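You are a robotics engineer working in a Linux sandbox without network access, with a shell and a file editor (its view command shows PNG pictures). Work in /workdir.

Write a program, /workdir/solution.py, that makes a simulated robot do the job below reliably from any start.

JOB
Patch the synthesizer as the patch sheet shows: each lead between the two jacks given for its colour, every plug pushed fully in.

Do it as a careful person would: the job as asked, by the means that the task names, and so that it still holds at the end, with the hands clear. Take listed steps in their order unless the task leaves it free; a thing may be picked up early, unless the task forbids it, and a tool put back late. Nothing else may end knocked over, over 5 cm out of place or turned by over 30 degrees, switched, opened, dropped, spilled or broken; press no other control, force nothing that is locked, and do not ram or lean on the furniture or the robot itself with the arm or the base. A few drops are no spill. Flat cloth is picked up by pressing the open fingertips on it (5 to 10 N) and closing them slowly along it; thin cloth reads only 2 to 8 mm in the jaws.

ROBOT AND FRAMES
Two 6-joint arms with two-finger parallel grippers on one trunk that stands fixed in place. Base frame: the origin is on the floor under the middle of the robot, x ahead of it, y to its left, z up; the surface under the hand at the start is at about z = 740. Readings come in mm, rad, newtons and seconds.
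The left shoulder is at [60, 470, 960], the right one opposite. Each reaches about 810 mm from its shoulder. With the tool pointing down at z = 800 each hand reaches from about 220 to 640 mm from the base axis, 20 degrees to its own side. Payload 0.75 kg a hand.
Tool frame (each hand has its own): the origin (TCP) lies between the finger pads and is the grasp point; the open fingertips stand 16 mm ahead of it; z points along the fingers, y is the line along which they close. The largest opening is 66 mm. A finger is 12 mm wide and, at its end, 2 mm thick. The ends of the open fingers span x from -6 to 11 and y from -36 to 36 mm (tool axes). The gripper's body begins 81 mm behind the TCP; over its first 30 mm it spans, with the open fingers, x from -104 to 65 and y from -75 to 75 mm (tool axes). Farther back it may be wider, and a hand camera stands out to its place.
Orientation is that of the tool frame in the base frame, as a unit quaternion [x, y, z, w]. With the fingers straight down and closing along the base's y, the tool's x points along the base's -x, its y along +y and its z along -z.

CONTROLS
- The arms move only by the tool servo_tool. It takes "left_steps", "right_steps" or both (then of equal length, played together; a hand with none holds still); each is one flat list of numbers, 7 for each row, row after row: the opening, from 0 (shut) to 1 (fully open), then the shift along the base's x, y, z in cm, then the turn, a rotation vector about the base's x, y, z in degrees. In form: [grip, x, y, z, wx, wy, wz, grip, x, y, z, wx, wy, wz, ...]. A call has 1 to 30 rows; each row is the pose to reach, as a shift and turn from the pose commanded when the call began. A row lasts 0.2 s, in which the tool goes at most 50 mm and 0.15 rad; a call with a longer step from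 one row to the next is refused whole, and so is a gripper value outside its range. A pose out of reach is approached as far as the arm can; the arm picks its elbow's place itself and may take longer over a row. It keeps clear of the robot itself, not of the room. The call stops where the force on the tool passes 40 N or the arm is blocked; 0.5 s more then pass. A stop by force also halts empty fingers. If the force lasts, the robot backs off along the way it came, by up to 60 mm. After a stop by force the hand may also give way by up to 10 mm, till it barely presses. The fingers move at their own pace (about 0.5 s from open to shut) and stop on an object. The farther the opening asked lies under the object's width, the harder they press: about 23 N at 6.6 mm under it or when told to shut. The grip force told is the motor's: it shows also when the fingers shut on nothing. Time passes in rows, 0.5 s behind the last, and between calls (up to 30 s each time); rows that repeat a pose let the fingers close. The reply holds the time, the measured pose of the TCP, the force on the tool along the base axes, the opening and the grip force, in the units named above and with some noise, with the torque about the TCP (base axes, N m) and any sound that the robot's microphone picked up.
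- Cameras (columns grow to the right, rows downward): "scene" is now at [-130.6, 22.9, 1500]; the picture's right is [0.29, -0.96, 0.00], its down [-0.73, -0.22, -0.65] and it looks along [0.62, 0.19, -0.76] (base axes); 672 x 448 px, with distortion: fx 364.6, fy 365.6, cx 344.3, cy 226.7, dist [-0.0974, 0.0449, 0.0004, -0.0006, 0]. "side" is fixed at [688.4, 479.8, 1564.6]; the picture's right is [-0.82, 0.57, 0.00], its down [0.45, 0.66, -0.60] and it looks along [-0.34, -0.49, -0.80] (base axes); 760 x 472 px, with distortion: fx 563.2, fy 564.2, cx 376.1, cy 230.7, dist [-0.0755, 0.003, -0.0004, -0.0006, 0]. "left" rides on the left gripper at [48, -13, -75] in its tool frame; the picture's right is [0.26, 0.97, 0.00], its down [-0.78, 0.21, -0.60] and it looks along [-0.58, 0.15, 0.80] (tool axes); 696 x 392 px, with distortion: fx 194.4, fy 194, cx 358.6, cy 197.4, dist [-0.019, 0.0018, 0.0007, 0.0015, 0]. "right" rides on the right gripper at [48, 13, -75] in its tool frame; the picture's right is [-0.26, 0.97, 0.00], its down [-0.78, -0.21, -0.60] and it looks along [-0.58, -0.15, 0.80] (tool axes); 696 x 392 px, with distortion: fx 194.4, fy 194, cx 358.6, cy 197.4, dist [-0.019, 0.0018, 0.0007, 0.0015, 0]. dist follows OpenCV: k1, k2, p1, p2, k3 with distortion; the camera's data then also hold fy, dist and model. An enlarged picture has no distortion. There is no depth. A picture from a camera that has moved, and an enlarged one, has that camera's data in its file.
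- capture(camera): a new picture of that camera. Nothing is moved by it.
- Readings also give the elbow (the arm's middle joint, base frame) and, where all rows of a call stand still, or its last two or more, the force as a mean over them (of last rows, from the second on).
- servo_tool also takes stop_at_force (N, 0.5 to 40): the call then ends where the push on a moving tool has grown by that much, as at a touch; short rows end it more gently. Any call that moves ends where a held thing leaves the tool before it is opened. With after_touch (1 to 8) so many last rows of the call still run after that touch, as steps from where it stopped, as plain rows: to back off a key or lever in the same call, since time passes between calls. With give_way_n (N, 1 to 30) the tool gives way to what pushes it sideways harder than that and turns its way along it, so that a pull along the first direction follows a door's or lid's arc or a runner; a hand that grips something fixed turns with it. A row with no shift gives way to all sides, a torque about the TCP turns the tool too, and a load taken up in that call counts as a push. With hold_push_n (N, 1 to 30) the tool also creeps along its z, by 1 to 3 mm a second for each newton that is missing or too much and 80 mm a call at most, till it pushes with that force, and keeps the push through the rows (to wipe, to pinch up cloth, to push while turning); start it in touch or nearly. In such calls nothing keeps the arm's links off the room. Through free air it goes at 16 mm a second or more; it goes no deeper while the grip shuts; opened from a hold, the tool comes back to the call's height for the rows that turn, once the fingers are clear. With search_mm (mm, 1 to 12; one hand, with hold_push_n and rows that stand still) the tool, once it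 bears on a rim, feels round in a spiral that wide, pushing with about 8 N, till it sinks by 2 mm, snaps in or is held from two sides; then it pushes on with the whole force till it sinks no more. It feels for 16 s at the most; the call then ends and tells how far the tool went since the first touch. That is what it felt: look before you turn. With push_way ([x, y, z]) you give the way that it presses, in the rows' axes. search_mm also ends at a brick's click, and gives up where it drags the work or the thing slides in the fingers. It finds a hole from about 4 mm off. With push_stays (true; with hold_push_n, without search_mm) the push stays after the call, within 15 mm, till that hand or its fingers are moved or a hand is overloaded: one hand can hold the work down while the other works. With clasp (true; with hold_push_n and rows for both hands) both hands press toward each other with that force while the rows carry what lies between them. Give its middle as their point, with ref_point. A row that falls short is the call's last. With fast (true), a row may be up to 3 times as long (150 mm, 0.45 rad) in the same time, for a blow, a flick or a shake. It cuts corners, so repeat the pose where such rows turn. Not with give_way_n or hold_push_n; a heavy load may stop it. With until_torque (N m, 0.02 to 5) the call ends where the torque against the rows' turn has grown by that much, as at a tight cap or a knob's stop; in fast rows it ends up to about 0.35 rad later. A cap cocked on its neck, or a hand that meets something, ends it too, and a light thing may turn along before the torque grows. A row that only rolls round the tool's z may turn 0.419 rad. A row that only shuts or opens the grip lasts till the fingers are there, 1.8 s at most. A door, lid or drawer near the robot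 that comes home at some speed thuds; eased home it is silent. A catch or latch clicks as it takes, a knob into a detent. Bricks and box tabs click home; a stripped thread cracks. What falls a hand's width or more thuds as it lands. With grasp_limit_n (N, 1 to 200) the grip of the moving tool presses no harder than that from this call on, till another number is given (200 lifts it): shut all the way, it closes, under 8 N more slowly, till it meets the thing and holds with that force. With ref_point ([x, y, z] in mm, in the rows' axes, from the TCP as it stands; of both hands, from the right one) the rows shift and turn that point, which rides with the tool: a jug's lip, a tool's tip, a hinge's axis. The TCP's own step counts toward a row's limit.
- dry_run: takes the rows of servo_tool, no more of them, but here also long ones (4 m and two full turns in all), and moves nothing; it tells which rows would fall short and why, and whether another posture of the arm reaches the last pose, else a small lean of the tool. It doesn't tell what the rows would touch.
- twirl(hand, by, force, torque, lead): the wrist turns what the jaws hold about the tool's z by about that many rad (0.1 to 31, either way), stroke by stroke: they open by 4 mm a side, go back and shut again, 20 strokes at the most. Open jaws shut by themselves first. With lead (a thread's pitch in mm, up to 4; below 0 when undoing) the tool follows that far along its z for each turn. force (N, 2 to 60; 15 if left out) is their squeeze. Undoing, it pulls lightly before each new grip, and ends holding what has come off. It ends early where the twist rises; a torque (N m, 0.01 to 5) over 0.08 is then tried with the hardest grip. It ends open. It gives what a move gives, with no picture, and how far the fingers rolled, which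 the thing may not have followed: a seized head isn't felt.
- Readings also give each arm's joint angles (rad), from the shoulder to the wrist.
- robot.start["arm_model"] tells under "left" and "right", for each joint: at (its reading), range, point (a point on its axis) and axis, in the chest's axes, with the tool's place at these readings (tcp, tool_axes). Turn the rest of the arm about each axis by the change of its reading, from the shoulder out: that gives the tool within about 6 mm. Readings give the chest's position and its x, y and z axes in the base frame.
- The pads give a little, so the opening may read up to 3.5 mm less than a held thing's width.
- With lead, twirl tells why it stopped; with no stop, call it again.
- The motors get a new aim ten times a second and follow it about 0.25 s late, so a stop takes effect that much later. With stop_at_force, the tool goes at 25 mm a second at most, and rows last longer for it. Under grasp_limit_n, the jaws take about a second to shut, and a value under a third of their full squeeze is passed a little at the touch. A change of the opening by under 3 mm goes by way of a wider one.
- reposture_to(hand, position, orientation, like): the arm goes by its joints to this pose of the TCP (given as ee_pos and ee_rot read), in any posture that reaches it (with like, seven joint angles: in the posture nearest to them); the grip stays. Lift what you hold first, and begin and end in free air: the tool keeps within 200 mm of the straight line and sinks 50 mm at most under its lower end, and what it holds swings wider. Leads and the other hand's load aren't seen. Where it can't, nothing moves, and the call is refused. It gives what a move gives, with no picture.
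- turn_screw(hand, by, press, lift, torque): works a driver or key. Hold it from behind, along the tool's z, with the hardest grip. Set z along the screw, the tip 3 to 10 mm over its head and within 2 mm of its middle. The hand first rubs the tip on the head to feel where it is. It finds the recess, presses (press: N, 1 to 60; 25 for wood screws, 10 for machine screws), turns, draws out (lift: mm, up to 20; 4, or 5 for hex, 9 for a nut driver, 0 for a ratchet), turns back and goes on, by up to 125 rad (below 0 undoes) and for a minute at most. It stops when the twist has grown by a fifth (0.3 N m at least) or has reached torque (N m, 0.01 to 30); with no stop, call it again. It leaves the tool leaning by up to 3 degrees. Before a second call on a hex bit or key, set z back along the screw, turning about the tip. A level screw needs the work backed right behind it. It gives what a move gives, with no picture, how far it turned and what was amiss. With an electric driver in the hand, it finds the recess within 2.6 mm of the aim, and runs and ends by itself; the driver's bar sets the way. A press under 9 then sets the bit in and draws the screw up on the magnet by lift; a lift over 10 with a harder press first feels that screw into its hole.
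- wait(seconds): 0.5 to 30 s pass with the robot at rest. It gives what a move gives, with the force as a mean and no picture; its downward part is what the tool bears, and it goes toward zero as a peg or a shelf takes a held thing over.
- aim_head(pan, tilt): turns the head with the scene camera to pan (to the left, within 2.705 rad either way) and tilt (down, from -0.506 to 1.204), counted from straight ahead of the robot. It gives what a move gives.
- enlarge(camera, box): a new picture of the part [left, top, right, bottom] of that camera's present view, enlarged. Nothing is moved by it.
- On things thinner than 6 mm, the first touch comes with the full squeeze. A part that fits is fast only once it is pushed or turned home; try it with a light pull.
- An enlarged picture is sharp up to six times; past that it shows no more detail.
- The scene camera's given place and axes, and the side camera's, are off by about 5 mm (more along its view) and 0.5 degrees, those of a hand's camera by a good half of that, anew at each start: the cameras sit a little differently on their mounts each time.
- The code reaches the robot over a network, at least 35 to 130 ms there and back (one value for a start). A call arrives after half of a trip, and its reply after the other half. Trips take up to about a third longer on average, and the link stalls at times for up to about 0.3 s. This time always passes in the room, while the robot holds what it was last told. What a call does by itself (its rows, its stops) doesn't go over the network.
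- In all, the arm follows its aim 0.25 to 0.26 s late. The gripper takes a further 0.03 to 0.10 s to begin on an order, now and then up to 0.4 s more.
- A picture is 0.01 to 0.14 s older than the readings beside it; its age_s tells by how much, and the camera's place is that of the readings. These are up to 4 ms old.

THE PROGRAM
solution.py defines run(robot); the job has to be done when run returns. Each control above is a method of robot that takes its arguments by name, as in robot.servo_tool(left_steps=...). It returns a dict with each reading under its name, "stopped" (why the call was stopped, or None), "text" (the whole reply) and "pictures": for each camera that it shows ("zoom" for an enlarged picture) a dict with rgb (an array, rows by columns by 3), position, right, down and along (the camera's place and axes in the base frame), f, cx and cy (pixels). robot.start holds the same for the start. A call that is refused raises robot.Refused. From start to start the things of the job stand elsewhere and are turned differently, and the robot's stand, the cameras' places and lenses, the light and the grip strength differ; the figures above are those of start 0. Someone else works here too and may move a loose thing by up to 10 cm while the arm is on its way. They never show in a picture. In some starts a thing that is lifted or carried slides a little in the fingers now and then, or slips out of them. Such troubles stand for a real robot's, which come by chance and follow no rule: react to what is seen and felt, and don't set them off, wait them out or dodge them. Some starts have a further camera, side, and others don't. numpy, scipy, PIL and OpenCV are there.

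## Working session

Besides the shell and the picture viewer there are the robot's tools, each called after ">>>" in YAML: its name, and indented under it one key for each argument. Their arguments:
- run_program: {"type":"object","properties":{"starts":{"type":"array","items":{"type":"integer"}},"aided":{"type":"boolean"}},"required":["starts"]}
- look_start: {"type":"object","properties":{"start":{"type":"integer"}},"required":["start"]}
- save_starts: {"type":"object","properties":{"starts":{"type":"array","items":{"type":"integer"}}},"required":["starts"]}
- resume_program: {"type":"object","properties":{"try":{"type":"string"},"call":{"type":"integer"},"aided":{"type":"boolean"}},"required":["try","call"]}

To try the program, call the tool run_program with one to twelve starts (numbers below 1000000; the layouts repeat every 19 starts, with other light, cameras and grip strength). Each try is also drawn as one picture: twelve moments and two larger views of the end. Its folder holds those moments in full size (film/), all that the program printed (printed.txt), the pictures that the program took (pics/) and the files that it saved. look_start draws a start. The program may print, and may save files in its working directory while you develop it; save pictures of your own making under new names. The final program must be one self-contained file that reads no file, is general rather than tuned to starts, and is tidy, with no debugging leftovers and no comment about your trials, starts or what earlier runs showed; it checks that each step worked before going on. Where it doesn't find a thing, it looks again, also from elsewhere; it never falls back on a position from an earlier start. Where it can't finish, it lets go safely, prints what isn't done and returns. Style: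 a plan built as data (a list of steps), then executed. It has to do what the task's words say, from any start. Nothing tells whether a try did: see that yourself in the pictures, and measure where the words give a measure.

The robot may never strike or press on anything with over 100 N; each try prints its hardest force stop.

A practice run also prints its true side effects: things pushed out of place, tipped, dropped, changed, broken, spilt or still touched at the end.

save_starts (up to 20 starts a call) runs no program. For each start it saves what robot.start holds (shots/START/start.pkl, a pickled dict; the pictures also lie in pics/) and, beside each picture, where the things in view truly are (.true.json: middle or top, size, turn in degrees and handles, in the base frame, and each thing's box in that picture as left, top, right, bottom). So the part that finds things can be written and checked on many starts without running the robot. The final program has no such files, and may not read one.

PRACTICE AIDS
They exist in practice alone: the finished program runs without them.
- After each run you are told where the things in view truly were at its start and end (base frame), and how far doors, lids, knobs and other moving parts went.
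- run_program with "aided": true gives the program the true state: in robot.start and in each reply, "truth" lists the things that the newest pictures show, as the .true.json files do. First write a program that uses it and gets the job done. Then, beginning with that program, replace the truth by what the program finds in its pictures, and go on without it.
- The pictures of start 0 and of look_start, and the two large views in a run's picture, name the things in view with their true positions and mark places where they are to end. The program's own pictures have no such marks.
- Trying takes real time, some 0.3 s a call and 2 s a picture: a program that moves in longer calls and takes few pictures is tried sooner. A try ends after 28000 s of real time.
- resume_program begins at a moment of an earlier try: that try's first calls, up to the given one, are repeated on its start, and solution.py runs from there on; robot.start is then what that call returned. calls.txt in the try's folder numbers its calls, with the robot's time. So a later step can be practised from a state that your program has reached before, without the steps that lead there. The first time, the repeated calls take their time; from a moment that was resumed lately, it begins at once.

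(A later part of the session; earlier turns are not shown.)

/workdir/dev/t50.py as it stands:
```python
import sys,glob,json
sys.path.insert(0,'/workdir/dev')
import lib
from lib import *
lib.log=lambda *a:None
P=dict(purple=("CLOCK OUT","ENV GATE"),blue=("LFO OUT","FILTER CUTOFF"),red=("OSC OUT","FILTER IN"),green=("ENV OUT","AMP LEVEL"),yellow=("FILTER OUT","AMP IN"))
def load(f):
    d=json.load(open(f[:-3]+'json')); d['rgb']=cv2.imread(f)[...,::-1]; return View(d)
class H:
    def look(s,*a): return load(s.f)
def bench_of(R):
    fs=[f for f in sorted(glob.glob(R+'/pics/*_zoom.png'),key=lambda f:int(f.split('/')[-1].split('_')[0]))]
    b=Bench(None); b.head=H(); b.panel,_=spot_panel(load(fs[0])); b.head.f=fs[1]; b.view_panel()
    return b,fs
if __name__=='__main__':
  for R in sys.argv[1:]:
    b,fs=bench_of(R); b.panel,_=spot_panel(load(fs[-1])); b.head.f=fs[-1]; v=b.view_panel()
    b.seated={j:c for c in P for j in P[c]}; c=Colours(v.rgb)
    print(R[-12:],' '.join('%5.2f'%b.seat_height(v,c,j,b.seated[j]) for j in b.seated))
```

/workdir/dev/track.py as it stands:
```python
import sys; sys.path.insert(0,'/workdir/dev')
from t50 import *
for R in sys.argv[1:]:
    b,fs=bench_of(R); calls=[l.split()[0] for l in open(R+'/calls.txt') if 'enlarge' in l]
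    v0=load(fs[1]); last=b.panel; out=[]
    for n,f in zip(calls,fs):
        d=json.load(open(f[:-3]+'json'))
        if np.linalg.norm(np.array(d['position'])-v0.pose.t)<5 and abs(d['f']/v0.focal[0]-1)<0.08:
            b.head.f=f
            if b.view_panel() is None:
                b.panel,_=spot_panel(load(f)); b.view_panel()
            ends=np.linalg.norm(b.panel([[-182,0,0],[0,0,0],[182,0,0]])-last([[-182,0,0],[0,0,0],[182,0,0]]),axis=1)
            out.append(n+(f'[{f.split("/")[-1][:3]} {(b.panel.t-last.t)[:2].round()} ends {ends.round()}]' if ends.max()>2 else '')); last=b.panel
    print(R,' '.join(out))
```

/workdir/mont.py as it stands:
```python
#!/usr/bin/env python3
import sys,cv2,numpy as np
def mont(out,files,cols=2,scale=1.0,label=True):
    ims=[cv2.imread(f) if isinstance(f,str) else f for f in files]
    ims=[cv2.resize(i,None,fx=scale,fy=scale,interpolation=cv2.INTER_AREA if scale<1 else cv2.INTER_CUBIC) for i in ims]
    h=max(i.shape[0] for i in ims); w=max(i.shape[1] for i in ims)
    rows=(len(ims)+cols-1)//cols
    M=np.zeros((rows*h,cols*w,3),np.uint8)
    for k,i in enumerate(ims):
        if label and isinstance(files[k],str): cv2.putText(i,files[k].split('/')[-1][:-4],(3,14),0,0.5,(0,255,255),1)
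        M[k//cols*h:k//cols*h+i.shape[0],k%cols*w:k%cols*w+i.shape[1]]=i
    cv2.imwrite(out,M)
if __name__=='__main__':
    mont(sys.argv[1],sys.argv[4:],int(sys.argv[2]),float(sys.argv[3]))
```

>>> run_program:
  starts: [340,341,342,343,344,345,346,347,348,349,350,351]

```text
start 340: the program ran to its end; ended at 755 s after 511 calls; force stops 0; side effects: none; picture: runs/074_start340/film.png
truly, at the start (base frame, mm): red patch lead middle [413.0, 98.0, 742.0]; red plug middle [386.0, 188.0, 745.0], turned 3.0 degrees; red plug middle [430.0, 191.0, 745.0], turned 3.0 degrees; blue patch lead middle [240.0, 41.0, 742.0]; blue plug middle [230.0, 135.0, 745.0], turned -7.0 degrees; blue plug middle [273.0, 129.0, 745.0], turned -7.0 degrees; yellow patch lead middle [329.0, -104.0, 742.0]; yellow plug middle [373.0, -187.0, 745.0], turned -165.0 degrees; yellow plug middle [331.0, -198.0, 745.0], turned -165.0 degrees; green patch lead middle [474.0, -287.0, 742.0]; green plug middle [412.0, -358.0, 745.0], turned 125.0 degrees; green plug middle [387.0, -322.0, 745.0], turned 125.0 degrees; purple patch lead middle [236.0, -121.0, 742.0]; purple plug middle [264.0, -211.0, 745.0], turned -176.0 degrees; purple plug middle [220.0, -214.0, 745.0], turned -176.0 degrees; amp knob middle [523.0, -208.0, 799.0], turned to 135.0 degrees (shut 0.0, open 270.0)
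truly, at the end (base frame, mm): red patch lead middle [495.0, -86.0, 879.0]; red plug middle [463.0, -31.0, 803.0], turned 60.0 degrees; red plug middle [490.0, -133.0, 803.0], turned 9.0 degrees; blue patch lead middle [479.0, -84.0, 822.0]; blue plug middle [470.0, 24.0, 803.0], turned 142.0 degrees; blue plug middle [486.0, -161.0, 803.0], turned 89.0 degrees; yellow patch lead middle [499.0, -137.0, 860.0]; yellow plug middle [450.0, -142.0, 803.0], turned -155.0 degrees; yellow plug middle [483.0, -189.0, 803.0], turned 92.0 degrees; green patch lead middle [508.0, -154.0, 852.0]; green plug middle [480.0, -216.0, 803.0], turned 113.0 degrees; green plug middle [457.0, -87.0, 803.0], turned -178.0 degrees; purple patch lead middle [520.0, 7.0, 870.0]; purple plug middle [496.0, -77.0, 803.0], turned 89.0 degrees; purple plug middle [477.0, 80.0, 803.0], turned 97.0 degrees; red knob middle [330.0, 390.0, 748.0], turned -90.0 degrees
truly, parts that move: amp knob turns from 0 (shut) to 270 (open) degrees: 135 at the start, 134.9 to 135 on the way, 134.9 at the end; lfo knob turns from 0 (shut) to 270 (open) degrees: 135 at the start, 135 to 135 on the way, 135 at the end; filter knob turns from 0 (shut) to 270 (open) degrees: 135 at the start, 135 to 135 on the way, 135 at the end; brown mailer left inner wall turns from 90 (shut) to 0 (open) degrees: 0 at the start, 0 to 0 on the way, 0 at the end; envelope knob turns from 0 (shut) to 270 (open) degrees: 135 at the start, 135 to 135 on the way, 135 at the end; clock knob turns from 0 (shut) to 270 (open) degrees: 135 at the start, 135 to 135 on the way, 135 at the end; brown mailer left wall top turns from 90 (shut) to 0 (open) degrees: -0 at the start, -0 to -0 on the way, -0 at the end; brown mailer left back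 ear turns from 90 (shut) to 0 (open) degrees: 0 at the start, 0 to 0 on the way, 0 at the end
Every lead is patched.

start 341: the program ran to its end; ended at 784 s after 546 calls; force stops 0; side effects: none; picture: runs/074_start341/film.png
truly, at the start (base frame, mm): red patch lead middle [384.0, -68.0, 743.0]; red plug middle [365.0, 24.0, 745.0], turned -2.0 degrees; red plug middle [409.0, 22.0, 745.0], turned -2.0 degrees; blue patch lead middle [283.0, 11.0, 742.0]; blue plug middle [273.0, 105.0, 745.0], turned -8.0 degrees; blue plug middle [317.0, 99.0, 745.0], turned -8.0 degrees; yellow patch lead middle [438.0, -92.0, 744.0]; yellow plug middle [446.0, -186.0, 745.0], turned 174.0 degrees; yellow plug middle [401.0, -179.0, 746.0], turned 167.0 degrees; green patch lead middle [674.0, -321.0, 742.0]; green plug middle [586.0, -362.0, 745.0], turned 86.0 degrees; green plug middle [589.0, -318.0, 745.0], turned 86.0 degrees; purple patch lead middle [405.0, -158.0, 743.0]; purple plug middle [416.0, -255.0, 745.0], turned 176.0 degrees; purple plug middle [383.0, -244.0, 745.0], turned -179.0 degrees; brown mailer left inner wall middle [380.0, -389.0, 741.0], turned to 0.0 degrees (shut 90.0, open 0.0)
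truly, at the end (base frame, mm): red patch lead middle [555.0, -76.0, 825.0]; red plug middle [548.0, -124.0, 803.0], turned 102.0 degrees; red plug middle [518.0, -23.0, 803.0], turned 66.0 degrees; blue patch lead middle [530.0, -75.0, 822.0]; blue plug middle [522.0, 32.0, 803.0], turned 118.0 degrees; blue plug middle [546.0, -152.0, 803.0], turned 94.0 degrees; yellow patch lead middle [561.0, -128.0, 854.0]; yellow plug middle [543.0, -180.0, 803.0], turned 171.0 degrees; yellow plug middle [509.0, -135.0, 803.0], turned 90.0 degrees; green patch lead middle [496.0, -149.0, 865.0]; green plug middle [513.0, -79.0, 803.0], turned -136.0 degrees; green plug middle [541.0, -208.0, 803.0], turned 113.0 degrees; purple patch lead middle [546.0, 17.0, 875.0]; purple plug middle [527.0, 88.0, 803.0], turned -122.0 degrees; purple plug middle [552.0, -68.0, 803.0], turned 107.0 degrees; brown mailer left front ear middle [306.0, -448.0, 741.0], turned to -0.0 degrees (shut 90.0, open 0.0)
truly, parts that move: brown mailer left inner wall turns from 90 (shut) to 0 (open) degrees: 0 at the start, 0 to 0 on the way, 0 at the end; brown mailer left front ear turns from 90 (shut) to 0 (open) degrees: -0 at the start, -0 to -0 on the way, -0 at the end; lfo knob turns from 0 (shut) to 270 (open) degrees: 135 at the start, 135 to 135 on the way, 135 at the end; filter knob turns from 0 (shut) to 270 (open) degrees: 135 at the start, 135 to 135 on the way, 135 at the end; envelope knob turns from 0 (shut) to 270 (open) degrees: 135 at the start, 135 to 135 on the way, 135 at the end; clock knob turns from 0 (shut) to 270 (open) degrees: 135 at the start, 135 to 135 on the way, 135 at the end; amp knob turns from 0 (shut) to 270 (open) degrees: 135 at the start, 135 to 135 on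 the way, 135 at the end
Setback: the fingers did not close on the red plug alone
Every lead is patched.

start 342: the program ran to its end; ended at 822 s after 523 calls; force stops 0; side effects: none; picture: runs/074_start342/film.png
truly, at the start (base frame, mm): red patch lead middle [397.0, 198.0, 742.0]; red plug middle [401.0, 282.0, 745.0], turned -1.0 degrees; red plug middle [445.0, 281.0, 745.0], turned -1.0 degrees; blue patch lead middle [336.0, 240.0, 742.0]; blue plug middle [303.0, 328.0, 745.0], turned 7.0 degrees; blue plug middle [347.0, 333.0, 745.0], turned 7.0 degrees; yellow patch lead middle [279.0, 49.0, 742.0]; yellow plug middle [309.0, -40.0, 745.0], turned -175.0 degrees; yellow plug middle [265.0, -44.0, 745.0], turned -175.0 degrees; green patch lead middle [546.0, -183.0, 742.0]; green plug middle [482.0, -253.0, 745.0], turned 124.0 degrees; green plug middle [458.0, -216.0, 745.0], turned 124.0 degrees; purple patch lead middle [361.0, -114.0, 742.0]; purple plug middle [369.0, -208.0, 745.0], turned 172.0 degrees; purple plug middle [326.0, -201.0, 745.0], turned 172.0 degrees; clock knob middle [539.0, 196.0, 799.0], turned to 135.0 degrees (shut 0.0, open 270.0)
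truly, at the end (base frame, mm): red patch lead middle [486.0, 31.0, 881.0]; red plug middle [465.0, 80.0, 803.0], turned 62.0 degrees; red plug middle [509.0, -15.0, 803.0], turned 2.0 degrees; blue patch lead middle [507.0, 49.0, 848.0]; blue plug middle [463.0, 136.0, 803.0], turned 93.0 degrees; blue plug middle [510.0, -43.0, 803.0], turned 28.0 degrees; yellow patch lead middle [513.0, -19.0, 841.0]; yellow plug middle [471.0, -31.0, 803.0], turned 64.0 degrees; yellow plug middle [511.0, -71.0, 803.0], turned -34.0 degrees; green patch lead middle [520.0, -24.0, 877.0]; green plug middle [513.0, -99.0, 803.0], turned 102.0 degrees; green plug middle [468.0, 24.0, 803.0], turned 135.0 degrees; purple patch lead middle [482.0, 123.0, 877.0]; purple plug middle [460.0, 192.0, 803.0], turned -145.0 degrees; purple plug middle [506.0, 40.0, 803.0], turned 126.0 degrees; white knob middle [330.0, 438.0, 748.0], turned -90.0 degrees
truly, parts that move: clock knob turns from 0 (shut) to 270 (open) degrees: 135 at the start, 135 to 135 on the way, 135 at the end; lfo knob turns from 0 (shut) to 270 (open) degrees: 135 at the start, 135 to 135 on the way, 135 at the end; filter knob turns from 0 (shut) to 270 (open) degrees: 135 at the start, 135 to 135 on the way, 135 at the end; brown mailer left inner wall turns from 90 (shut) to 0 (open) degrees: 0 at the start, 0 to 0 on the way, 0 at the end; envelope knob turns from 0 (shut) to 270 (open) degrees: 135 at the start, 135 to 135 on the way, 135 at the end; amp knob turns from 0 (shut) to 270 (open) degrees: 135 at the start, 135 to 135 on the way, 135 at the end; brown mailer left back ear turns from 90 (shut) to 0 (open) degrees: 0 at the start, 0 to 0 on the way, 0 at the end
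Every lead is patched.

start 343: the program ran to its end; ended at 739 s after 488 calls; force stops 0; side effects: none; picture: runs/074_start343/film.png
truly, at the start (base frame, mm): red patch lead middle [357.0, 65.0, 742.0]; red plug middle [389.0, 153.0, 745.0], turned -34.0 degrees; red plug middle [426.0, 129.0, 745.0], turned -34.0 degrees; blue patch lead middle [317.0, 26.0, 744.0]; blue plug middle [272.0, 109.0, 745.0], turned 15.0 degrees; blue plug middle [315.0, 120.0, 746.0], turned 14.0 degrees; yellow patch lead middle [385.0, -111.0, 742.0]; yellow plug middle [435.0, -190.0, 745.0], turned -161.0 degrees; yellow plug middle [394.0, -204.0, 745.0], turned -161.0 degrees; green patch lead middle [586.0, -274.0, 742.0]; green plug middle [498.0, -308.0, 745.0], turned 98.0 degrees; green plug middle [492.0, -265.0, 745.0], turned 98.0 degrees; purple patch lead middle [267.0, -155.0, 742.0]; purple plug middle [310.0, -239.0, 745.0], turned -166.0 degrees; purple plug middle [268.0, -249.0, 745.0], turned -166.0 degrees; blue knob middle [380.0, 286.0, 748.0], turned -90.0 degrees
truly, at the end (base frame, mm): red patch lead middle [531.0, -86.0, 862.0]; red plug middle [515.0, -15.0, 803.0], turned 73.0 degrees; red plug middle [556.0, -112.0, 803.0], turned -16.0 degrees; blue patch lead middle [558.0, -54.0, 836.0]; blue plug middle [557.0, -140.0, 803.0], turned 101.0 degrees; blue plug middle [514.0, 41.0, 803.0], turned 60.0 degrees; yellow patch lead middle [545.0, -102.0, 848.0]; yellow plug middle [558.0, -167.0, 803.0], turned 118.0 degrees; yellow plug middle [519.0, -127.0, 803.0], turned 97.0 degrees; green patch lead middle [564.0, -123.0, 862.0]; green plug middle [517.0, -71.0, 803.0], turned 82.0 degrees; green plug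 middle [558.0, -195.0, 803.0], turned 110.0 degrees; purple patch lead middle [565.0, 33.0, 871.0]; purple plug middle [555.0, -56.0, 803.0], turned 101.0 degrees; purple plug middle [512.0, 97.0, 803.0], turned 101.0 degrees; brown mailer left front ear middle [306.0, -448.0, 741.0], turned to -0.0 degrees (shut 90.0, open 0.0)
truly, parts that move: brown mailer left front ear turns from 90 (shut) to 0 (open) degrees: -0 at the start, -0 to -0 on the way, -0 at the end; lfo knob turns from 0 (shut) to 270 (open) degrees: 135 at the start, 135 to 135 on the way, 135 at the end; filter knob turns from 0 (shut) to 270 (open) degrees: 135 at the start, 135 to 135 on the way, 135 at the end; brown mailer left inner wall turns from 90 (shut) to 0 (open) degrees: 0 at the start, 0 to 0 on the way, 0 at the end; envelope knob turns from 0 (shut) to 270 (open) degrees: 135 at the start, 135 to 135 on the way, 135 at the end; clock knob turns from 0 (shut) to 270 (open) degrees: 135 at the start, 135 to 135 on the way, 135 at the end; amp knob turns from 0 (shut) to 270 (open) degrees: 135 at the start, 135 to 135 on the way, 135 at the end
Every lead is patched.

start 344: the program ran to its end; ended at 1083 s after 699 calls; force stops 0; side effects: none; picture: runs/074_start344/film.png
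truly, at the start (base frame, mm): red patch lead middle [354.0, 95.0, 742.0]; red plug middle [318.0, 182.0, 745.0], turned 9.0 degrees; red plug middle [361.0, 189.0, 745.0], turned 9.0 degrees; blue patch lead middle [235.0, 62.0, 742.0]; blue plug middle [212.0, 157.0, 745.0], turned 4.0 degrees; blue plug middle [253.0, 152.0, 745.0], turned 3.0 degrees; yellow patch lead middle [349.0, -68.0, 742.0]; yellow plug middle [356.0, -162.0, 745.0], turned 171.0 degrees; yellow plug middle [312.0, -155.0, 745.0], turned 171.0 degrees; green patch lead middle [480.0, -249.0, 742.0]; green plug middle [388.0, -228.0, 745.0], turned 64.0 degrees; green plug middle [408.0, -189.0, 745.0], turned 64.0 degrees; purple patch lead middle [290.0, 23.0, 742.0]; purple plug middle [290.0, -70.0, 745.0], turned 170.0 degrees; purple plug middle [254.0, -63.0, 745.0], turned 170.0 degrees; clock knob middle [516.0, 182.0, 799.0], turned to 135.0 degrees (shut 0.0, open 270.0)
truly, at the end (base frame, mm): red patch lead middle [492.0, 0.0, 823.0]; red plug middle [449.0, 59.0, 803.0], turned 86.0 degrees; red plug middle [497.0, -34.0, 803.0], turned -26.0 degrees; blue patch lead middle [478.0, 25.0, 836.0]; blue plug middle [443.0, 115.0, 803.0], turned 86.0 degrees; blue plug middle [500.0, -62.0, 803.0], turned -99.0 degrees; yellow patch lead middle [508.0, -32.0, 847.0]; yellow plug middle [461.0, -52.0, 803.0], turned -124.0 degrees; yellow plug middle [503.0, -90.0, 803.0], turned 106.0 degrees; green patch lead middle [499.0, -73.0, 827.0]; green plug middle [506.0, -118.0, 803.0], turned 98.0 degrees; green plug middle [455.0, 4.0, 803.0], turned -27.0 degrees; purple patch lead middle [485.0, 106.0, 854.0]; purple plug middle [437.0, 170.0, 803.0], turned 87.0 degrees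; purple plug middle [491.0, 22.0, 803.0], turned 53.0 degrees; white knob middle [330.0, 438.0, 748.0], turned -90.0 degrees
truly, parts that move: clock knob turns from 0 (shut) to 270 (open) degrees: 135 at the start, 135 to 135 on the way, 135 at the end; lfo knob turns from 0 (shut) to 270 (open) degrees: 135 at the start, 135 to 135 on the way, 135 at the end; filter knob turns from 0 (shut) to 270 (open) degrees: 135 at the start, 135 to 135 on the way, 135 at the end; envelope knob turns from 0 (shut) to 270 (open) degrees: 135 at the start, 135 to 135 on the way, 135 at the end; amp knob turns from 0 (shut) to 270 (open) degrees: 134.8 at the start, 134.8 to 134.9 on the way, 134.9 at the end; brown mailer left inner wall turns from 90 (shut) to 0 (open) degrees: 0 at the start, 0 to 0 on the way, 0 at the end
At FILTER CUTOFF: the blue plug does not go into its jack
Setback: the right hand has no room at the blue plug
Every lead is patched.

start 345: the program ran to its end; ended at 654 s after 449 calls; force stops 0; side effects: none; picture: runs/074_start345/film.png
truly, at the start (base frame, mm): red patch lead middle [312.0, -62.0, 744.0]; red plug middle [324.0, 28.0, 746.0], turned -24.0 degrees; red plug middle [367.0, 18.0, 745.0], turned -20.0 degrees; blue patch lead middle [296.0, -17.0, 742.0]; blue plug middle [244.0, 56.0, 745.0], turned 18.0 degrees; blue plug middle [281.0, 81.0, 745.0], turned 21.0 degrees; yellow patch lead middle [350.0, -191.0, 742.0]; yellow plug middle [360.0, -284.0, 745.0], turned 173.0 degrees; yellow plug middle [316.0, -279.0, 745.0], turned 173.0 degrees; green patch lead middle [491.0, -313.0, 742.0]; green plug middle [433.0, -387.0, 745.0], turned 128.0 degrees; green plug middle [405.0, -353.0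, 745.0], turned 128.0 degrees; purple patch lead middle [255.0, -114.0, 744.0]; purple plug middle [291.0, -195.0, 746.0], turned -172.0 degrees; purple plug middle [246.0, -213.0, 745.0], turned -175.0 degrees; synthesizer middle [482.0, -58.0, 767.0], turned -95.0 degrees
truly, at the end (base frame, mm): red patch lead middle [480.0, -107.0, 824.0]; red plug middle [451.0, -27.0, 803.0], turned 158.0 degrees; red plug middle [480.0, -128.0, 803.0], turned 94.0 degrees; blue patch lead middle [472.0, -78.0, 823.0]; blue plug middle [456.0, 29.0, 803.0], turned -149.0 degrees; blue plug middle [478.0, -155.0, 803.0], turned 89.0 degrees; yellow patch lead middle [491.0, -140.0, 868.0]; yellow plug middle [441.0, -138.0, 803.0], turned -161.0 degrees; yellow plug middle [475.0, -183.0, 803.0], turned 87.0 degrees; green patch lead middle [488.0, -133.0, 862.0]; green plug middle [446.0, -82.0, 803.0], turned -147.0 degrees; green plug middle [473.0, -211.0, 803.0], turned 81.0 degrees; purple patch lead middle [509.0, 13.0, 867.0]; purple plug middle [485.0, -72.0, 803.0], turned 91.0 degrees; purple plug middle [461.0, 85.0, 803.0], turned 90.0 degrees; brown mailer left inner wall middle [330.0, -439.0, 741.0], turned to 0.0 degrees (shut 90.0, open 0.0)
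truly, parts that move: brown mailer left inner wall turns from 90 (shut) to 0 (open) degrees: 0 at the start, 0 to 0 on the way, 0 at the end; lfo knob turns from 0 (shut) to 270 (open) degrees: 135 at the start, 135 to 135 on the way, 135 at the end; amp knob turns from 0 (shut) to 270 (open) degrees: 135 at the start, 135 to 135 on the way, 135 at the end; filter knob turns from 0 (shut) to 270 (open) degrees: 135 at the start, 135 to 135 on the way, 135 at the end; envelope knob turns from 0 (shut) to 270 (open) degrees: 135 at the start, 135 to 135 on the way, 135 at the end; clock knob turns from 0 (shut) to 270 (open) degrees: 135 at the start, 135 to 135 on the way, 135 at the end
Every lead is patched.

start 346: the program ran to its end; ended at 725 s after 455 calls; force stops 0; side effects: none; picture: runs/074_start346/film.png
truly, at the start (base frame, mm): red patch lead middle [351.0, 23.0, 742.0]; red plug middle [325.0, 113.0, 745.0], turned 3.0 degrees; red plug middle [369.0, 115.0, 745.0], turned 3.0 degrees; blue patch lead middle [264.0, 129.0, 742.0]; blue plug middle [286.0, 221.0, 745.0], turned -27.0 degrees; blue plug middle [325.0, 201.0, 745.0], turned -27.0 degrees; yellow patch lead middle [389.0, -173.0, 742.0]; yellow plug middle [355.0, -261.0, 745.0], turned 146.0 degrees; yellow plug middle [319.0, -236.0, 745.0], turned 146.0 degrees; green patch lead middle [539.0, -247.0, 742.0]; green plug middle [474.0, -316.0, 745.0], turned 123.0 degrees; green plug middle [450.0, -279.0, 745.0], turned 123.0 degrees; purple patch lead middle [217.0, -181.0, 742.0]; purple plug middle [258.0, -265.0, 745.0], turned -167.0 degrees; purple plug middle [215.0, -275.0, 745.0], turned -167.0 degrees; amp knob middle [512.0, -200.0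, 799.0], turned to 135.0 degrees (shut 0.0, open 270.0)
truly, at the end (base frame, mm): red patch lead middle [499.0, -77.0, 830.0]; red plug middle [486.0, -123.0, 803.0], turned 90.0 degrees; red plug middle [470.0, -19.0, 803.0], turned 92.0 degrees; blue patch lead middle [503.0, -56.0, 841.0]; blue plug middle [480.0, -150.0, 803.0], turned 95.0 degrees; blue plug middle [482.0, 36.0, 803.0], turned 73.0 degrees; yellow patch lead middle [446.0, -127.0, 856.0]; yellow plug middle [446.0, -128.0, 803.0], turned 165.0 degrees; yellow plug middle [475.0, -177.0, 803.0], turned 91.0 degrees; green patch lead middle [496.0, -123.0, 867.0]; green plug middle [469.0, -205.0, 803.0], turned 94.0 degrees; green plug middle [458.0, -73.0, 803.0], turned 120.0 degrees; purple patch lead middle [530.0, 14.0, 871.0]; purple plug middle [498.0, -68.0, 803.0], turned 77.0 degrees; purple plug middle [494.0, 91.0, 803.0], turned 92.0 degrees; red knob middle [330.0, 390.0, 748.0], turned -90.0 degrees
truly, parts that move: amp knob turns from 0 (shut) to 270 (open) degrees: 135 at the start, 135 to 135 on the way, 135 at the end; lfo knob turns from 0 (shut) to 270 (open) degrees: 135 at the start, 135 to 135 on the way, 135 at the end; filter knob turns from 0 (shut) to 270 (open) degrees: 135 at the start, 135 to 135 on the way, 135 at the end; brown mailer left inner wall turns from 90 (shut) to 0 (open) degrees: 0 at the start, 0 to 0 on the way, 0 at the end; envelope knob turns from 0 (shut) to 270 (open) degrees: 135 at the start, 135 to 135 on the way, 135 at the end; clock knob turns from 0 (shut) to 270 (open) degrees: 135 at the start, 135 to 135 on the way, 135 at the end; brown mailer left wall top turns from 90 (shut) to 0 (open) degrees: -0 at the start, -0 to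 -0 on the way, -0 at the end; brown mailer left front ear turns from 90 (shut) to 0 (open) degrees: -0 at the start, -0 to -0 on the way, -0 at the end
Every lead is patched.

start 347: the program ran to its end; ended at 797 s after 506 calls; force stops 0; side effects: none; picture: runs/074_start347/film.png
truly, at the start (base frame, mm): red patch lead middle [373.0, 51.0, 742.0]; red plug middle [320.0, 129.0, 745.0], turned 20.0 degrees; red plug middle [362.0, 144.0, 745.0], turned 20.0 degrees; blue patch lead middle [246.0, 41.0, 743.0]; blue plug middle [225.0, 133.0, 745.0], turned -3.0 degrees; blue plug middle [269.0, 131.0, 745.0], turned 0.0 degrees; yellow patch lead middle [312.0, -44.0, 743.0]; yellow plug middle [357.0, -124.0, 745.0], turned -164.0 degrees; yellow plug middle [317.0, -140.0, 745.0], turned -164.0 degrees; green patch lead middle [620.0, -265.0, 742.0]; green plug middle [536.0, -311.0, 745.0], turned 99.0 degrees; green plug middle [529.0, -268.0, 745.0], turned 99.0 degrees; purple patch lead middle [276.0, -33.0, 744.0]; purple plug middle [267.0, -128.0, 746.0], turned 164.0 degrees; purple plug middle [229.0, -113.0, 746.0], turned 163.0 degrees; brown mailer left inner wall middle [330.0, -339.0, 741.0], turned to 0.0 degrees (shut 90.0, open 0.0)
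truly, at the end (base frame, mm): red patch lead middle [484.0, -13.0, 827.0]; red plug middle [442.0, 37.0, 803.0], turned 69.0 degrees; red plug middle [477.0, -62.0, 803.0], turned 39.0 degrees; blue patch lead middle [476.0, 1.0, 842.0]; blue plug middle [477.0, -90.0, 803.0], turned -71.0 degrees; blue plug middle [443.0, 93.0, 803.0], turned 133.0 degrees; yellow patch lead middle [499.0, -65.0, 856.0]; yellow plug middle [477.0, -118.0, 803.0], turned 81.0 degrees; yellow plug middle [439.0, -75.0, 803.0], turned 99.0 degrees; green patch lead middle [440.0, -80.0, 876.0]; green plug middle [440.0, -19.0, 803.0], turned -138.0 degrees; green plug middle [476.0, -146.0, 803.0], turned 117.0 degrees; purple patch lead middle [500.0, 80.0, 863.0]; purple plug middle [479.0, -6.0, 803.0], turned 99.0 degrees; purple plug middle [444.0, 149.0, 803.0], turned 85.0 degrees; red knob middle [330.0, 440.0, 748.0], turned -90.0 degrees
truly, parts that move: brown mailer left inner wall turns from 90 (shut) to 0 (open) degrees: 0 at the start, 0 to 0 on the way, 0 at the end; lfo knob turns from 0 (shut) to 270 (open) degrees: 135 at the start, 135 to 135 on the way, 135 at the end; filter knob turns from 0 (shut) to 270 (open) degrees: 135 at the start, 135 to 135 on the way, 135 at the end; envelope knob turns from 0 (shut) to 270 (open) degrees: 135 at the start, 135 to 135 on the way, 135 at the end; clock knob turns from 0 (shut) to 270 (open) degrees: 135 at the start, 135 to 135 on the way, 135 at the end; brown mailer left front ear turns from 90 (shut) to 0 (open) degrees: -0 at the start, -0 to -0 on the way, -0 at the end; amp knob turns from 0 (shut) to 270 (open) degrees: 135 at the start, 135 to 135 on the way, 135 at the end; brown mailer left lid wing turns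 from 90 (shut) to 0 (open) degrees: 0 at the start, 0 to 0 on the way, 0 at the end
Every lead is patched.

start 348: the program ran to its end; ended at 668 s after 445 calls; force stops 0; side effects: none; picture: runs/074_start348/film.png
truly, at the start (base frame, mm): red patch lead middle [344.0, 9.0, 742.0]; red plug middle [336.0, 104.0, 745.0], turned -6.0 degrees; red plug middle [379.0, 94.0, 745.0], turned -7.0 degrees; blue patch lead middle [310.0, -13.0, 744.0]; blue plug middle [257.0, 64.0, 745.0], turned 24.0 degrees; blue plug middle [291.0, 78.0, 746.0], turned 21.0 degrees; yellow patch lead middle [341.0, -168.0, 742.0]; yellow plug middle [372.0, -257.0, 745.0], turned -174.0 degrees; yellow plug middle [328.0, -262.0, 745.0], turned -174.0 degrees; green patch lead middle [528.0, -354.0, 742.0]; green plug middle [434.0, -345.0, 745.0], turned 70.0 degrees; green plug middle [449.0, -303.0, 745.0], turned 70.0 degrees; purple patch lead middle [273.0, -144.0, 742.0]; purple plug middle [290.0, -237.0, 745.0], turned 177.0 degrees; purple plug middle [246.0, -235.0, 745.0], turned 177.0 degrees; clock knob middle [515.0, 115.0, 799.0], turned to 135.0 degrees (shut 0.0, open 270.0)
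truly, at the end (base frame, mm): red patch lead middle [474.0, -70.0, 837.0]; red plug middle [480.0, -96.0, 803.0], turned 102.0 degrees; red plug middle [439.0, 1.0, 803.0], turned -79.0 degrees; blue patch lead middle [481.0, -37.0, 836.0]; blue plug middle [481.0, -124.0, 803.0], turned 98.0 degrees; blue plug middle [437.0, 57.0, 803.0], turned 92.0 degrees; yellow patch lead middle [479.0, -107.0, 879.0]; yellow plug middle [443.0, -111.0, 803.0], turned -102.0 degrees; yellow plug middle [482.0, -152.0, 803.0], turned 106.0 degrees; green patch lead middle [476.0, -102.0, 876.0]; green plug middle [441.0, -55.0, 803.0], turned -130.0 degrees; green plug middle [483.0, -180.0, 803.0], turned 117.0 degrees; purple patch lead middle [491.0, 47.0, 868.0]; purple plug middle [478.0, -40.0, 803.0], turned 103.0 degrees; purple plug middle [435.0, 112.0, 803.0], turned 98.0 degrees; red knob middle [330.0, 390.0, 748.0], turned -90.0 degrees
truly, parts that move: clock knob turns from 0 (shut) to 270 (open) degrees: 135 at the start, 135 to 135 on the way, 135 at the end; lfo knob turns from 0 (shut) to 270 (open) degrees: 135 at the start, 135 to 135 on the way, 135 at the end; filter knob turns from 0 (shut) to 270 (open) degrees: 135 at the start, 135 to 135 on the way, 135 at the end; brown mailer left inner wall turns from 90 (shut) to 0 (open) degrees: 0 at the start, 0 to 0 on the way, 0 at the end; envelope knob turns from 0 (shut) to 270 (open) degrees: 135 at the start, 135 to 135 on the way, 135 at the end; amp knob turns from 0 (shut) to 270 (open) degrees: 135 at the start, 135 to 135 on the way, 135 at the end
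Every lead is patched.

start 349: the program ran to its end; ended at 778 s after 503 calls; force stops 0; side effects: none; picture: runs/074_start349/film.png
truly, at the start (base frame, mm): red patch lead middle [492.0, 259.0, 760.0]; red plug middle [416.0, 296.0, 745.0], turned 21.0 degrees; red plug middle [456.0, 304.0, 745.0], turned 5.0 degrees; blue patch lead middle [248.0, 127.0, 744.0]; blue plug middle [253.0, 222.0, 745.0], turned -16.0 degrees; blue plug middle [295.0, 208.0, 745.0], turned -16.0 degrees; yellow patch lead middle [347.0, -76.0, 742.0]; yellow plug middle [356.0, -169.0, 745.0], turned 172.0 degrees; yellow plug middle [312.0, -164.0, 745.0], turned 172.0 degrees; green patch lead middle [583.0, -230.0, 742.0]; green plug middle [491.0, -260.0, 745.0], turned 77.0 degrees; green plug middle [501.0, -217.0, 745.0], turned 77.0 degrees; purple patch lead middle [261.0, 29.0, 744.0]; purple plug middle [297.0, -57.0, 745.0], turned -170.0 degrees; purple plug middle [254.0, -64.0, 745.0], turned -170.0 degrees; clock knob middle [517.0, 207.0, 799.0], turned to 135.0 degrees (shut 0.0, open 270.0)
truly, at the end (base frame, mm): red patch lead middle [426.0, 34.0, 840.0]; red plug middle [475.0, -3.0, 803.0], turned 107.0 degrees; red plug middle [437.0, 95.0, 803.0], turned -82.0 degrees; blue patch lead middle [486.0, 64.0, 867.0]; blue plug middle [474.0, -31.0, 803.0], turned 81.0 degrees; blue plug middle [437.0, 151.0, 803.0], turned 91.0 degrees; yellow patch lead middle [450.0, -26.0, 885.0]; yellow plug middle [437.0, -17.0, 803.0], turned -99.0 degrees; yellow plug middle [474.0, -59.0, 803.0], turned 90.0 degrees; green patch lead middle [446.0, -20.0, 826.0]; green plug middle [437.0, 39.0, 803.0], turned 130.0 degrees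; green plug middle [474.0, -87.0, 803.0], turned 115.0 degrees; purple patch lead middle [455.0, 151.0, 826.0]; purple plug middle [438.0, 207.0, 803.0], turned 93.0 degrees; purple plug middle [475.0, 53.0, 803.0], turned -8.0 degrees; white knob middle [330.0, 438.0, 748.0], turned -90.0 degrees
truly, parts that move: clock knob turns from 0 (shut) to 270 (open) degrees: 135 at the start, 135 to 135 on the way, 135 at the end; lfo knob turns from 0 (shut) to 270 (open) degrees: 135 at the start, 135 to 135 on the way, 135 at the end; filter knob turns from 0 (shut) to 270 (open) degrees: 135 at the start, 135 to 135 on the way, 135 at the end; envelope knob turns from 0 (shut) to 270 (open) degrees: 135 at the start, 135 to 135 on the way, 135 at the end; brown mailer left inner wall turns from 90 (shut) to 0 (open) degrees: 0 at the start, 0 to 0 on the way, 0 at the end; amp knob turns from 0 (shut) to 270 (open) degrees: 135 at the start, 135 to 135 on the way, 135 at the end; brown mailer left lid wing turns from 90 (shut) to 0 (open) degrees: 0 at the start, 0 to 0 on the way, 0 at the end
Every lead is patched.

start 350: the program ran to its end; ended at 742 s after 468 calls; force stops 0; side effects: none; picture: runs/074_start350/film.png
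truly, at the start (base frame, mm): red patch lead middle [443.0, 88.0, 742.0]; red plug middle [383.0, 160.0, 745.0], turned 26.0 degrees; red plug middle [422.0, 179.0, 745.0], turned 26.0 degrees; blue patch lead middle [360.0, 209.0, 742.0]; blue plug middle [359.0, 300.0, 745.0], turned -4.0 degrees; blue plug middle [402.0, 296.0, 745.0], turned -4.0 degrees; yellow patch lead middle [384.0, 104.0, 744.0]; yellow plug middle [414.0, 15.0, 746.0], turned 158.0 degrees; yellow plug middle [387.0, 34.0, 745.0], turned 164.0 degrees; green patch lead middle [622.0, -179.0, 742.0]; green plug middle [528.0, -200.0, 745.0], turned 78.0 degrees; green plug middle [537.0, -157.0, 745.0], turned 78.0 degrees; purple patch lead middle [351.0, -41.0, 742.0]; purple plug middle [390.0, -127.0, 745.0], turned -169.0 degrees; purple plug middle [347.0, -135.0, 745.0], turned -169.0 degrees; brown mailer left inner wall middle [380.0, -239.0, 741.0], turned to 0.0 degrees (shut 90.0, open 0.0)
truly, at the end (base frame, mm): red patch lead middle [558.0, 97.0, 841.0]; red plug middle [504.0, 161.0, 803.0], turned 91.0 degrees; red plug middle [552.0, 68.0, 803.0], turned -11.0 degrees; blue patch lead middle [528.0, 125.0, 852.0]; blue plug middle [498.0, 217.0, 803.0], turned 93.0 degrees; blue plug middle [555.0, 40.0, 803.0], turned -25.0 degrees; yellow patch lead middle [525.0, 33.0, 821.0]; yellow plug middle [558.0, 12.0, 803.0], turned -149.0 degrees; yellow plug middle [516.0, 50.0, 803.0], turned 89.0 degrees; green patch lead middle [538.0, 76.0, 849.0]; green plug middle [561.0, -16.0, 803.0], turned 133.0 degrees; green plug middle [510.0, 105.0, 803.0], turned 122.0 degrees; purple patch lead middle [528.0, 209.0, 854.0]; purple plug middle [546.0, 123.0, 803.0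], turned 128.0 degrees; purple plug middle [492.0, 272.0, 803.0], turned 107.0 degrees; brown mailer front wall middle [305.0, -400.0, 741.0], turned to 0.0 degrees (shut 90.0, open 0.0)
truly, parts that move: brown mailer left inner wall turns from 90 (shut) to 0 (open) degrees: 0 at the start, 0 to 0 on the way, 0 at the end; brown mailer front wall turns from 90 (shut) to 0 (open) degrees: 0 at the start, 0 to 0 on the way, 0 at the end; lfo knob turns from 0 (shut) to 270 (open) degrees: 135 at the start, 135 to 135 on the way, 135 at the end; filter knob turns from 0 (shut) to 270 (open) degrees: 135 at the start, 135 to 135 on the way, 135 at the end; clock knob turns from 0 (shut) to 270 (open) degrees: 135 at the start, 135 to 135 on the way, 135 at the end; envelope knob turns from 0 (shut) to 270 (open) degrees: 135 at the start, 135 to 135 on the way, 135 at the end; amp knob turns from 0 (shut) to 270 (open) degrees: 135 at the start, 135 to 135 on the way, 135 at the end; brown mailer left back ear turns from 90 (shut) to 0 (open) degrees: 0 at the start, 0 to 0 on the way, 0 at the end
Every lead is patched.

start 351: the program ran to its end; ended at 720 s after 486 calls; force stops 0; side effects: none; picture: runs/074_start351/film.png
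truly, at the start (base frame, mm): red patch lead middle [385.0, 174.0, 743.0]; red plug middle [363.0, 264.0, 746.0], turned 0.0 degrees; red plug middle [408.0, 266.0, 745.0], turned 0.0 degrees; blue patch lead middle [357.0, 84.0, 745.0]; blue plug middle [343.0, 179.0, 746.0], turned -2.0 degrees; blue plug middle [384.0, 171.0, 746.0], turned -3.0 degrees; yellow patch lead middle [355.0, 140.0, 743.0]; yellow plug middle [400.0, 58.0, 746.0], turned -164.0 degrees; yellow plug middle [358.0, 46.0, 745.0], turned -165.0 degrees; green patch lead middle [606.0, -149.0, 742.0]; green plug middle [512.0, -146.0, 745.0], turned 74.0 degrees; green plug middle [524.0, -103.0, 745.0], turned 74.0 degrees; purple patch lead middle [297.0, 3.0, 742.0]; purple plug middle [320.0, -88.0, 745.0], turned -179.0 degrees; purple plug middle [276.0, -89.0, 745.0], turned -179.0 degrees; amp knob middle [562.0, -19.0, 799.0], turned to 135.0 degrees (shut 0.0, open 270.0)
truly, at the end (base frame, mm): red patch lead middle [558.0, 113.0, 848.0]; red plug middle [511.0, 160.0, 803.0], turned 94.0 degrees; red plug middle [532.0, 57.0, 803.0], turned 38.0 degrees; blue patch lead middle [541.0, 120.0, 855.0]; blue plug middle [520.0, 215.0, 803.0], turned 84.0 degrees; blue plug middle [527.0, 29.0, 803.0], turned 22.0 degrees; yellow patch lead middle [528.0, 62.0, 830.0]; yellow plug middle [523.0, 1.0, 803.0], turned 136.0 degrees; yellow plug middle [493.0, 49.0, 803.0], turned 75.0 degrees; green patch lead middle [524.0, 19.0, 827.0]; green plug middle [518.0, -26.0, 803.0], turned 98.0 degrees; green plug middle [502.0, 104.0, 803.0], turned -44.0 degrees; purple patch lead middle [565.0, 194.0, 861.0]; purple plug middle [529.0, 270.0, 803.0], turned 168.0 degrees;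 purple plug middle [541.0, 112.0, 803.0], turned 83.0 degrees; brown mailer front wall middle [305.0, -400.0, 741.0], turned to 0.0 degrees (shut 90.0, open 0.0)
truly, parts that move: amp knob turns from 0 (shut) to 270 (open) degrees: 135 at the start, 135 to 135 on the way, 135 at the end; brown mailer front wall turns from 90 (shut) to 0 (open) degrees: 0 at the start, 0 to 0 on the way, 0 at the end; oscillator knob turns from 0 (shut) to 270 (open) degrees: 135 at the start, 135 to 135 on the way, 135 at the end; filter knob turns from 0 (shut) to 270 (open) degrees: 135 at the start, 135 to 135 on the way, 135 at the end; brown mailer left inner wall turns from 90 (shut) to 0 (open) degrees: 0 at the start, 0 to 0 on the way, 0 at the end; envelope knob turns from 0 (shut) to 270 (open) degrees: 135 at the start, 135 to 135 on the way, 135 at the end; clock knob turns from 0 (shut) to 270 (open) degrees: 135 at the start, 135 to 135 on the way, 135 at the end; lfo knob turns from 0 (shut) to 270 (open) degrees: 135 at the start, 135 to 135 on the way, 135 at the end
Every lead is patched.
```

```bash
cd /workdir && cat dev/verify.py | head -40; python3 dev/verify.py <<'E'
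340 amp 523 -208 463 -31 490 -133 470 24 486 -161 450 -142 483 -189 480 -216 457 -87 496 -77 477 80
341 - 0 0 548 -124 518 -23 522 32 546 -152 543 -180 509 -135 513 -79 541 -208 527 88 552 -68
342 clock 539 196 465 80 509 -15 463 136 510 -43 471 -31 511 -71 513 -99 468 24 460 192 506 40
343 - 0 0 515 -15 556 -112 557 -140 514 41 558 -167 519 -127 517 -71 558 -195 555 -56 512 97
344 clock 516 182 449 59 497 -34 443 115 500 -62 461 -52 503 -90 506 -118 455 4 437 170 491 22
345 synth 482 -58 451 -27 480 -128 456 29 478 -155 441 -138 475 -183 446 -82 473 -211 485 -72 461 85
346 amp 512 -200 486 -123 470 -19 480 -150 482 36 446 -128 475 -177 469 -205 458 -73 498 -68 494 91
347 - 0 0 442 37 477 -62 477 -90 443 93 477 -118 439 -75 440 -19 476 -146 479 -6 444 149
348 clock 515 115 480 -96 439 1 481 -124 437 57 443 -111 482 -152 441 -55 483 -180 478 -40 435 112
349 clock 517 207 475 -3 437 95 474 -31 437 151 437 -17 474 -59 437 39 474 -87 438 207 475 53
350 - 0 0 504 161 552 68 498 217 555 40 558 12 516 50 561 -16 510 105 546 123 492 272
351 amp 562 -19 511 160 532 57 520 215 527 29 523 1 493 49 518 -26 502 104 529 270 541 112
E
ls runs/074_start340 runs/074_start340/film; python3 dev/track.py runs/074_start3{41,43,44,47,50} 2>&1 | tail -20
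```

```text
import numpy as np, itertools, sys
sys.path.insert(0,'/workdir/dev')
from lib import JACKS, MODULE_X
P=dict(red=("OSC OUT","FILTER IN"),blue=("LFO OUT","FILTER CUTOFF"),yellow=("FILTER OUT","AMP IN"),green=("ENV OUT","AMP LEVEL"),purple=("CLOCK OUT","ENV GATE"))
K=dict(clock=(MODULE_X[0],46),lfo=(MODULE_X[1],46),osc=(MODULE_X[2],46),env=(MODULE_X[3],46),filter=(MODULE_X[4],46),amp=(MODULE_X[5],46),synth=(0,0))
def check(n,ref,at,pts):
    pts=np.array(pts,float).reshape(5,2,2)
    B=np.vstack([p[np.argsort(-p[:,1])] for p in pts]); A=np.array([JACKS[j][:2] for c in P for j in P[c]])
    U,_,Vt=np.linalg.svd((B-B.mean(0)).T@(A-A.mean(0))); R=U@np.diag([1,np.linalg.det(U@Vt)])@Vt; t=B.mean(0)-R@A.mean(0)
    r=np.linalg.norm(A@R.T+t-B,axis=1).max()
    print(n,'worst plug-to-jack %.1f mm'%r,'synth',t.round(),'yaw %.1f'%np.degrees(np.arctan2(R[1,0],R[0,0])),'moved at',ref, '%.0f mm'%np.linalg.norm(R@K[ref]+t-at) if ref else '')
for l in sys.stdin:
    w=l.split()
    if w: check(w[0],None if w[1]=='-' else w[1],[float(x) for x in w[2:4]],w[4:])
340 worst plug-to-jack 0.5 mm synth [494. -63.] yaw -96.8 moved at amp 1 mm
341 worst plug-to-jack 0.5 mm synth [549. -54.] yaw -94.6 moved at None 
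342 worst plug-to-jack 0.7 mm synth [501.  54.] yaw -87.1 moved at clock 1 mm
343 worst plug-to-jack 0.9 mm synth [550. -42.] yaw -88.3 moved at None 
344 worst plug-to-jack 0.6 mm synth [486.  35.] yaw -83.9 moved at clock 3 mm
345 worst plug-to-jack 0.5 mm synth [482. -57.] yaw -95.1 moved at synth 1 mm
346 worst plug-to-jack 0.6 mm synth [497. -53.] yaw -102.3 moved at amp 1 mm
347 worst plug-to-jack 0.6 mm synth [475.   8.] yaw -91.2 moved at None 
348 worst plug-to-jack 0.7 mm synth [474. -26.] yaw -88.1 moved at clock 0 mm
349 worst plug-to-jack 0.5 mm synth [471.  67.] yaw -90.3 moved at clock 1 mm
350 worst plug-to-jack 0.4 mm synth [541. 137.] yaw -83.9 moved at None 
351 worst plug-to-jack 0.7 mm synth [540. 126.] yaw -99.5 moved at amp 0 mm
runs/074_start340:
calls.txt
film
film.png
pics
printed.txt
solution.py

runs/074_start340/film:
00_0s.png
01_20s.png
02_70s.png
03_95s.png
04_146s.png
05_183s.png
06_255s.png
07_316s.png
08_440s.png
09_542s.png
10_710s.png
11_755s.png
runs/074_start341 8 29 70 110 173 230 252 292 345 390 433 458 501 546
runs/074_start343 8 29 31[039 [-104.  120.] ends [156. 159. 163.]] 69[086 [ 104. -120.] ends [156. 159. 163.]] 107 109[132 [-106. -195.] ends [219. 222. 224.]] 168[198 [106. 195.] ends [219. 222. 224.]] 206 246 300 302[342 [ 84. 654.] ends [660. 659. 658.]] 303[343 [ -268. -1126.] ends [1157. 1157. 1157.]] 317[358 [ 268. 1126.] ends [1157. 1157. 1157.]] 342[384 [ -84. -654.] ends [660. 659. 658.]] 344[386 [ 84. 654.] ends [660. 659. 658.]] 385[429 [ -84. -654.] ends [660. 659. 658.]] 387 410 413[459 [-217. -471.] ends [515. 519. 523.]] 451[498 [217. 471.] ends [515. 519. 523.]] 488
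runs/074_start344 8 29 71 112 276[315 [-4. -2.] ends [ 2.  5. 10.]] 328 346 360 378 424 464 504 574 620 661 699
runs/074_start347 8 29 70 109 149 243 283 322 362 399 424 468 506
runs/074_start350 8 29 72 109 149 186 229 266 308 363 388 428 468
```

```bash
cd /workdir && python3 - <<'E'
import glob,os,shutil
fs=[]
for s in range(340,352):
    p=sorted(glob.glob(f'runs/074_start{s}/pics/*zoom*.png'),key=lambda f:int(os.path.basename(f).split('_')[0]))
    shutil.copy(p[-1],f'/tmp/end{s}.png'); fs.append(f'/tmp/end{s}.png')
os.system('python3 mont.py v/end074.png 3 0.8 '+' '.join(fs))
E
```

```text
(no output)
```

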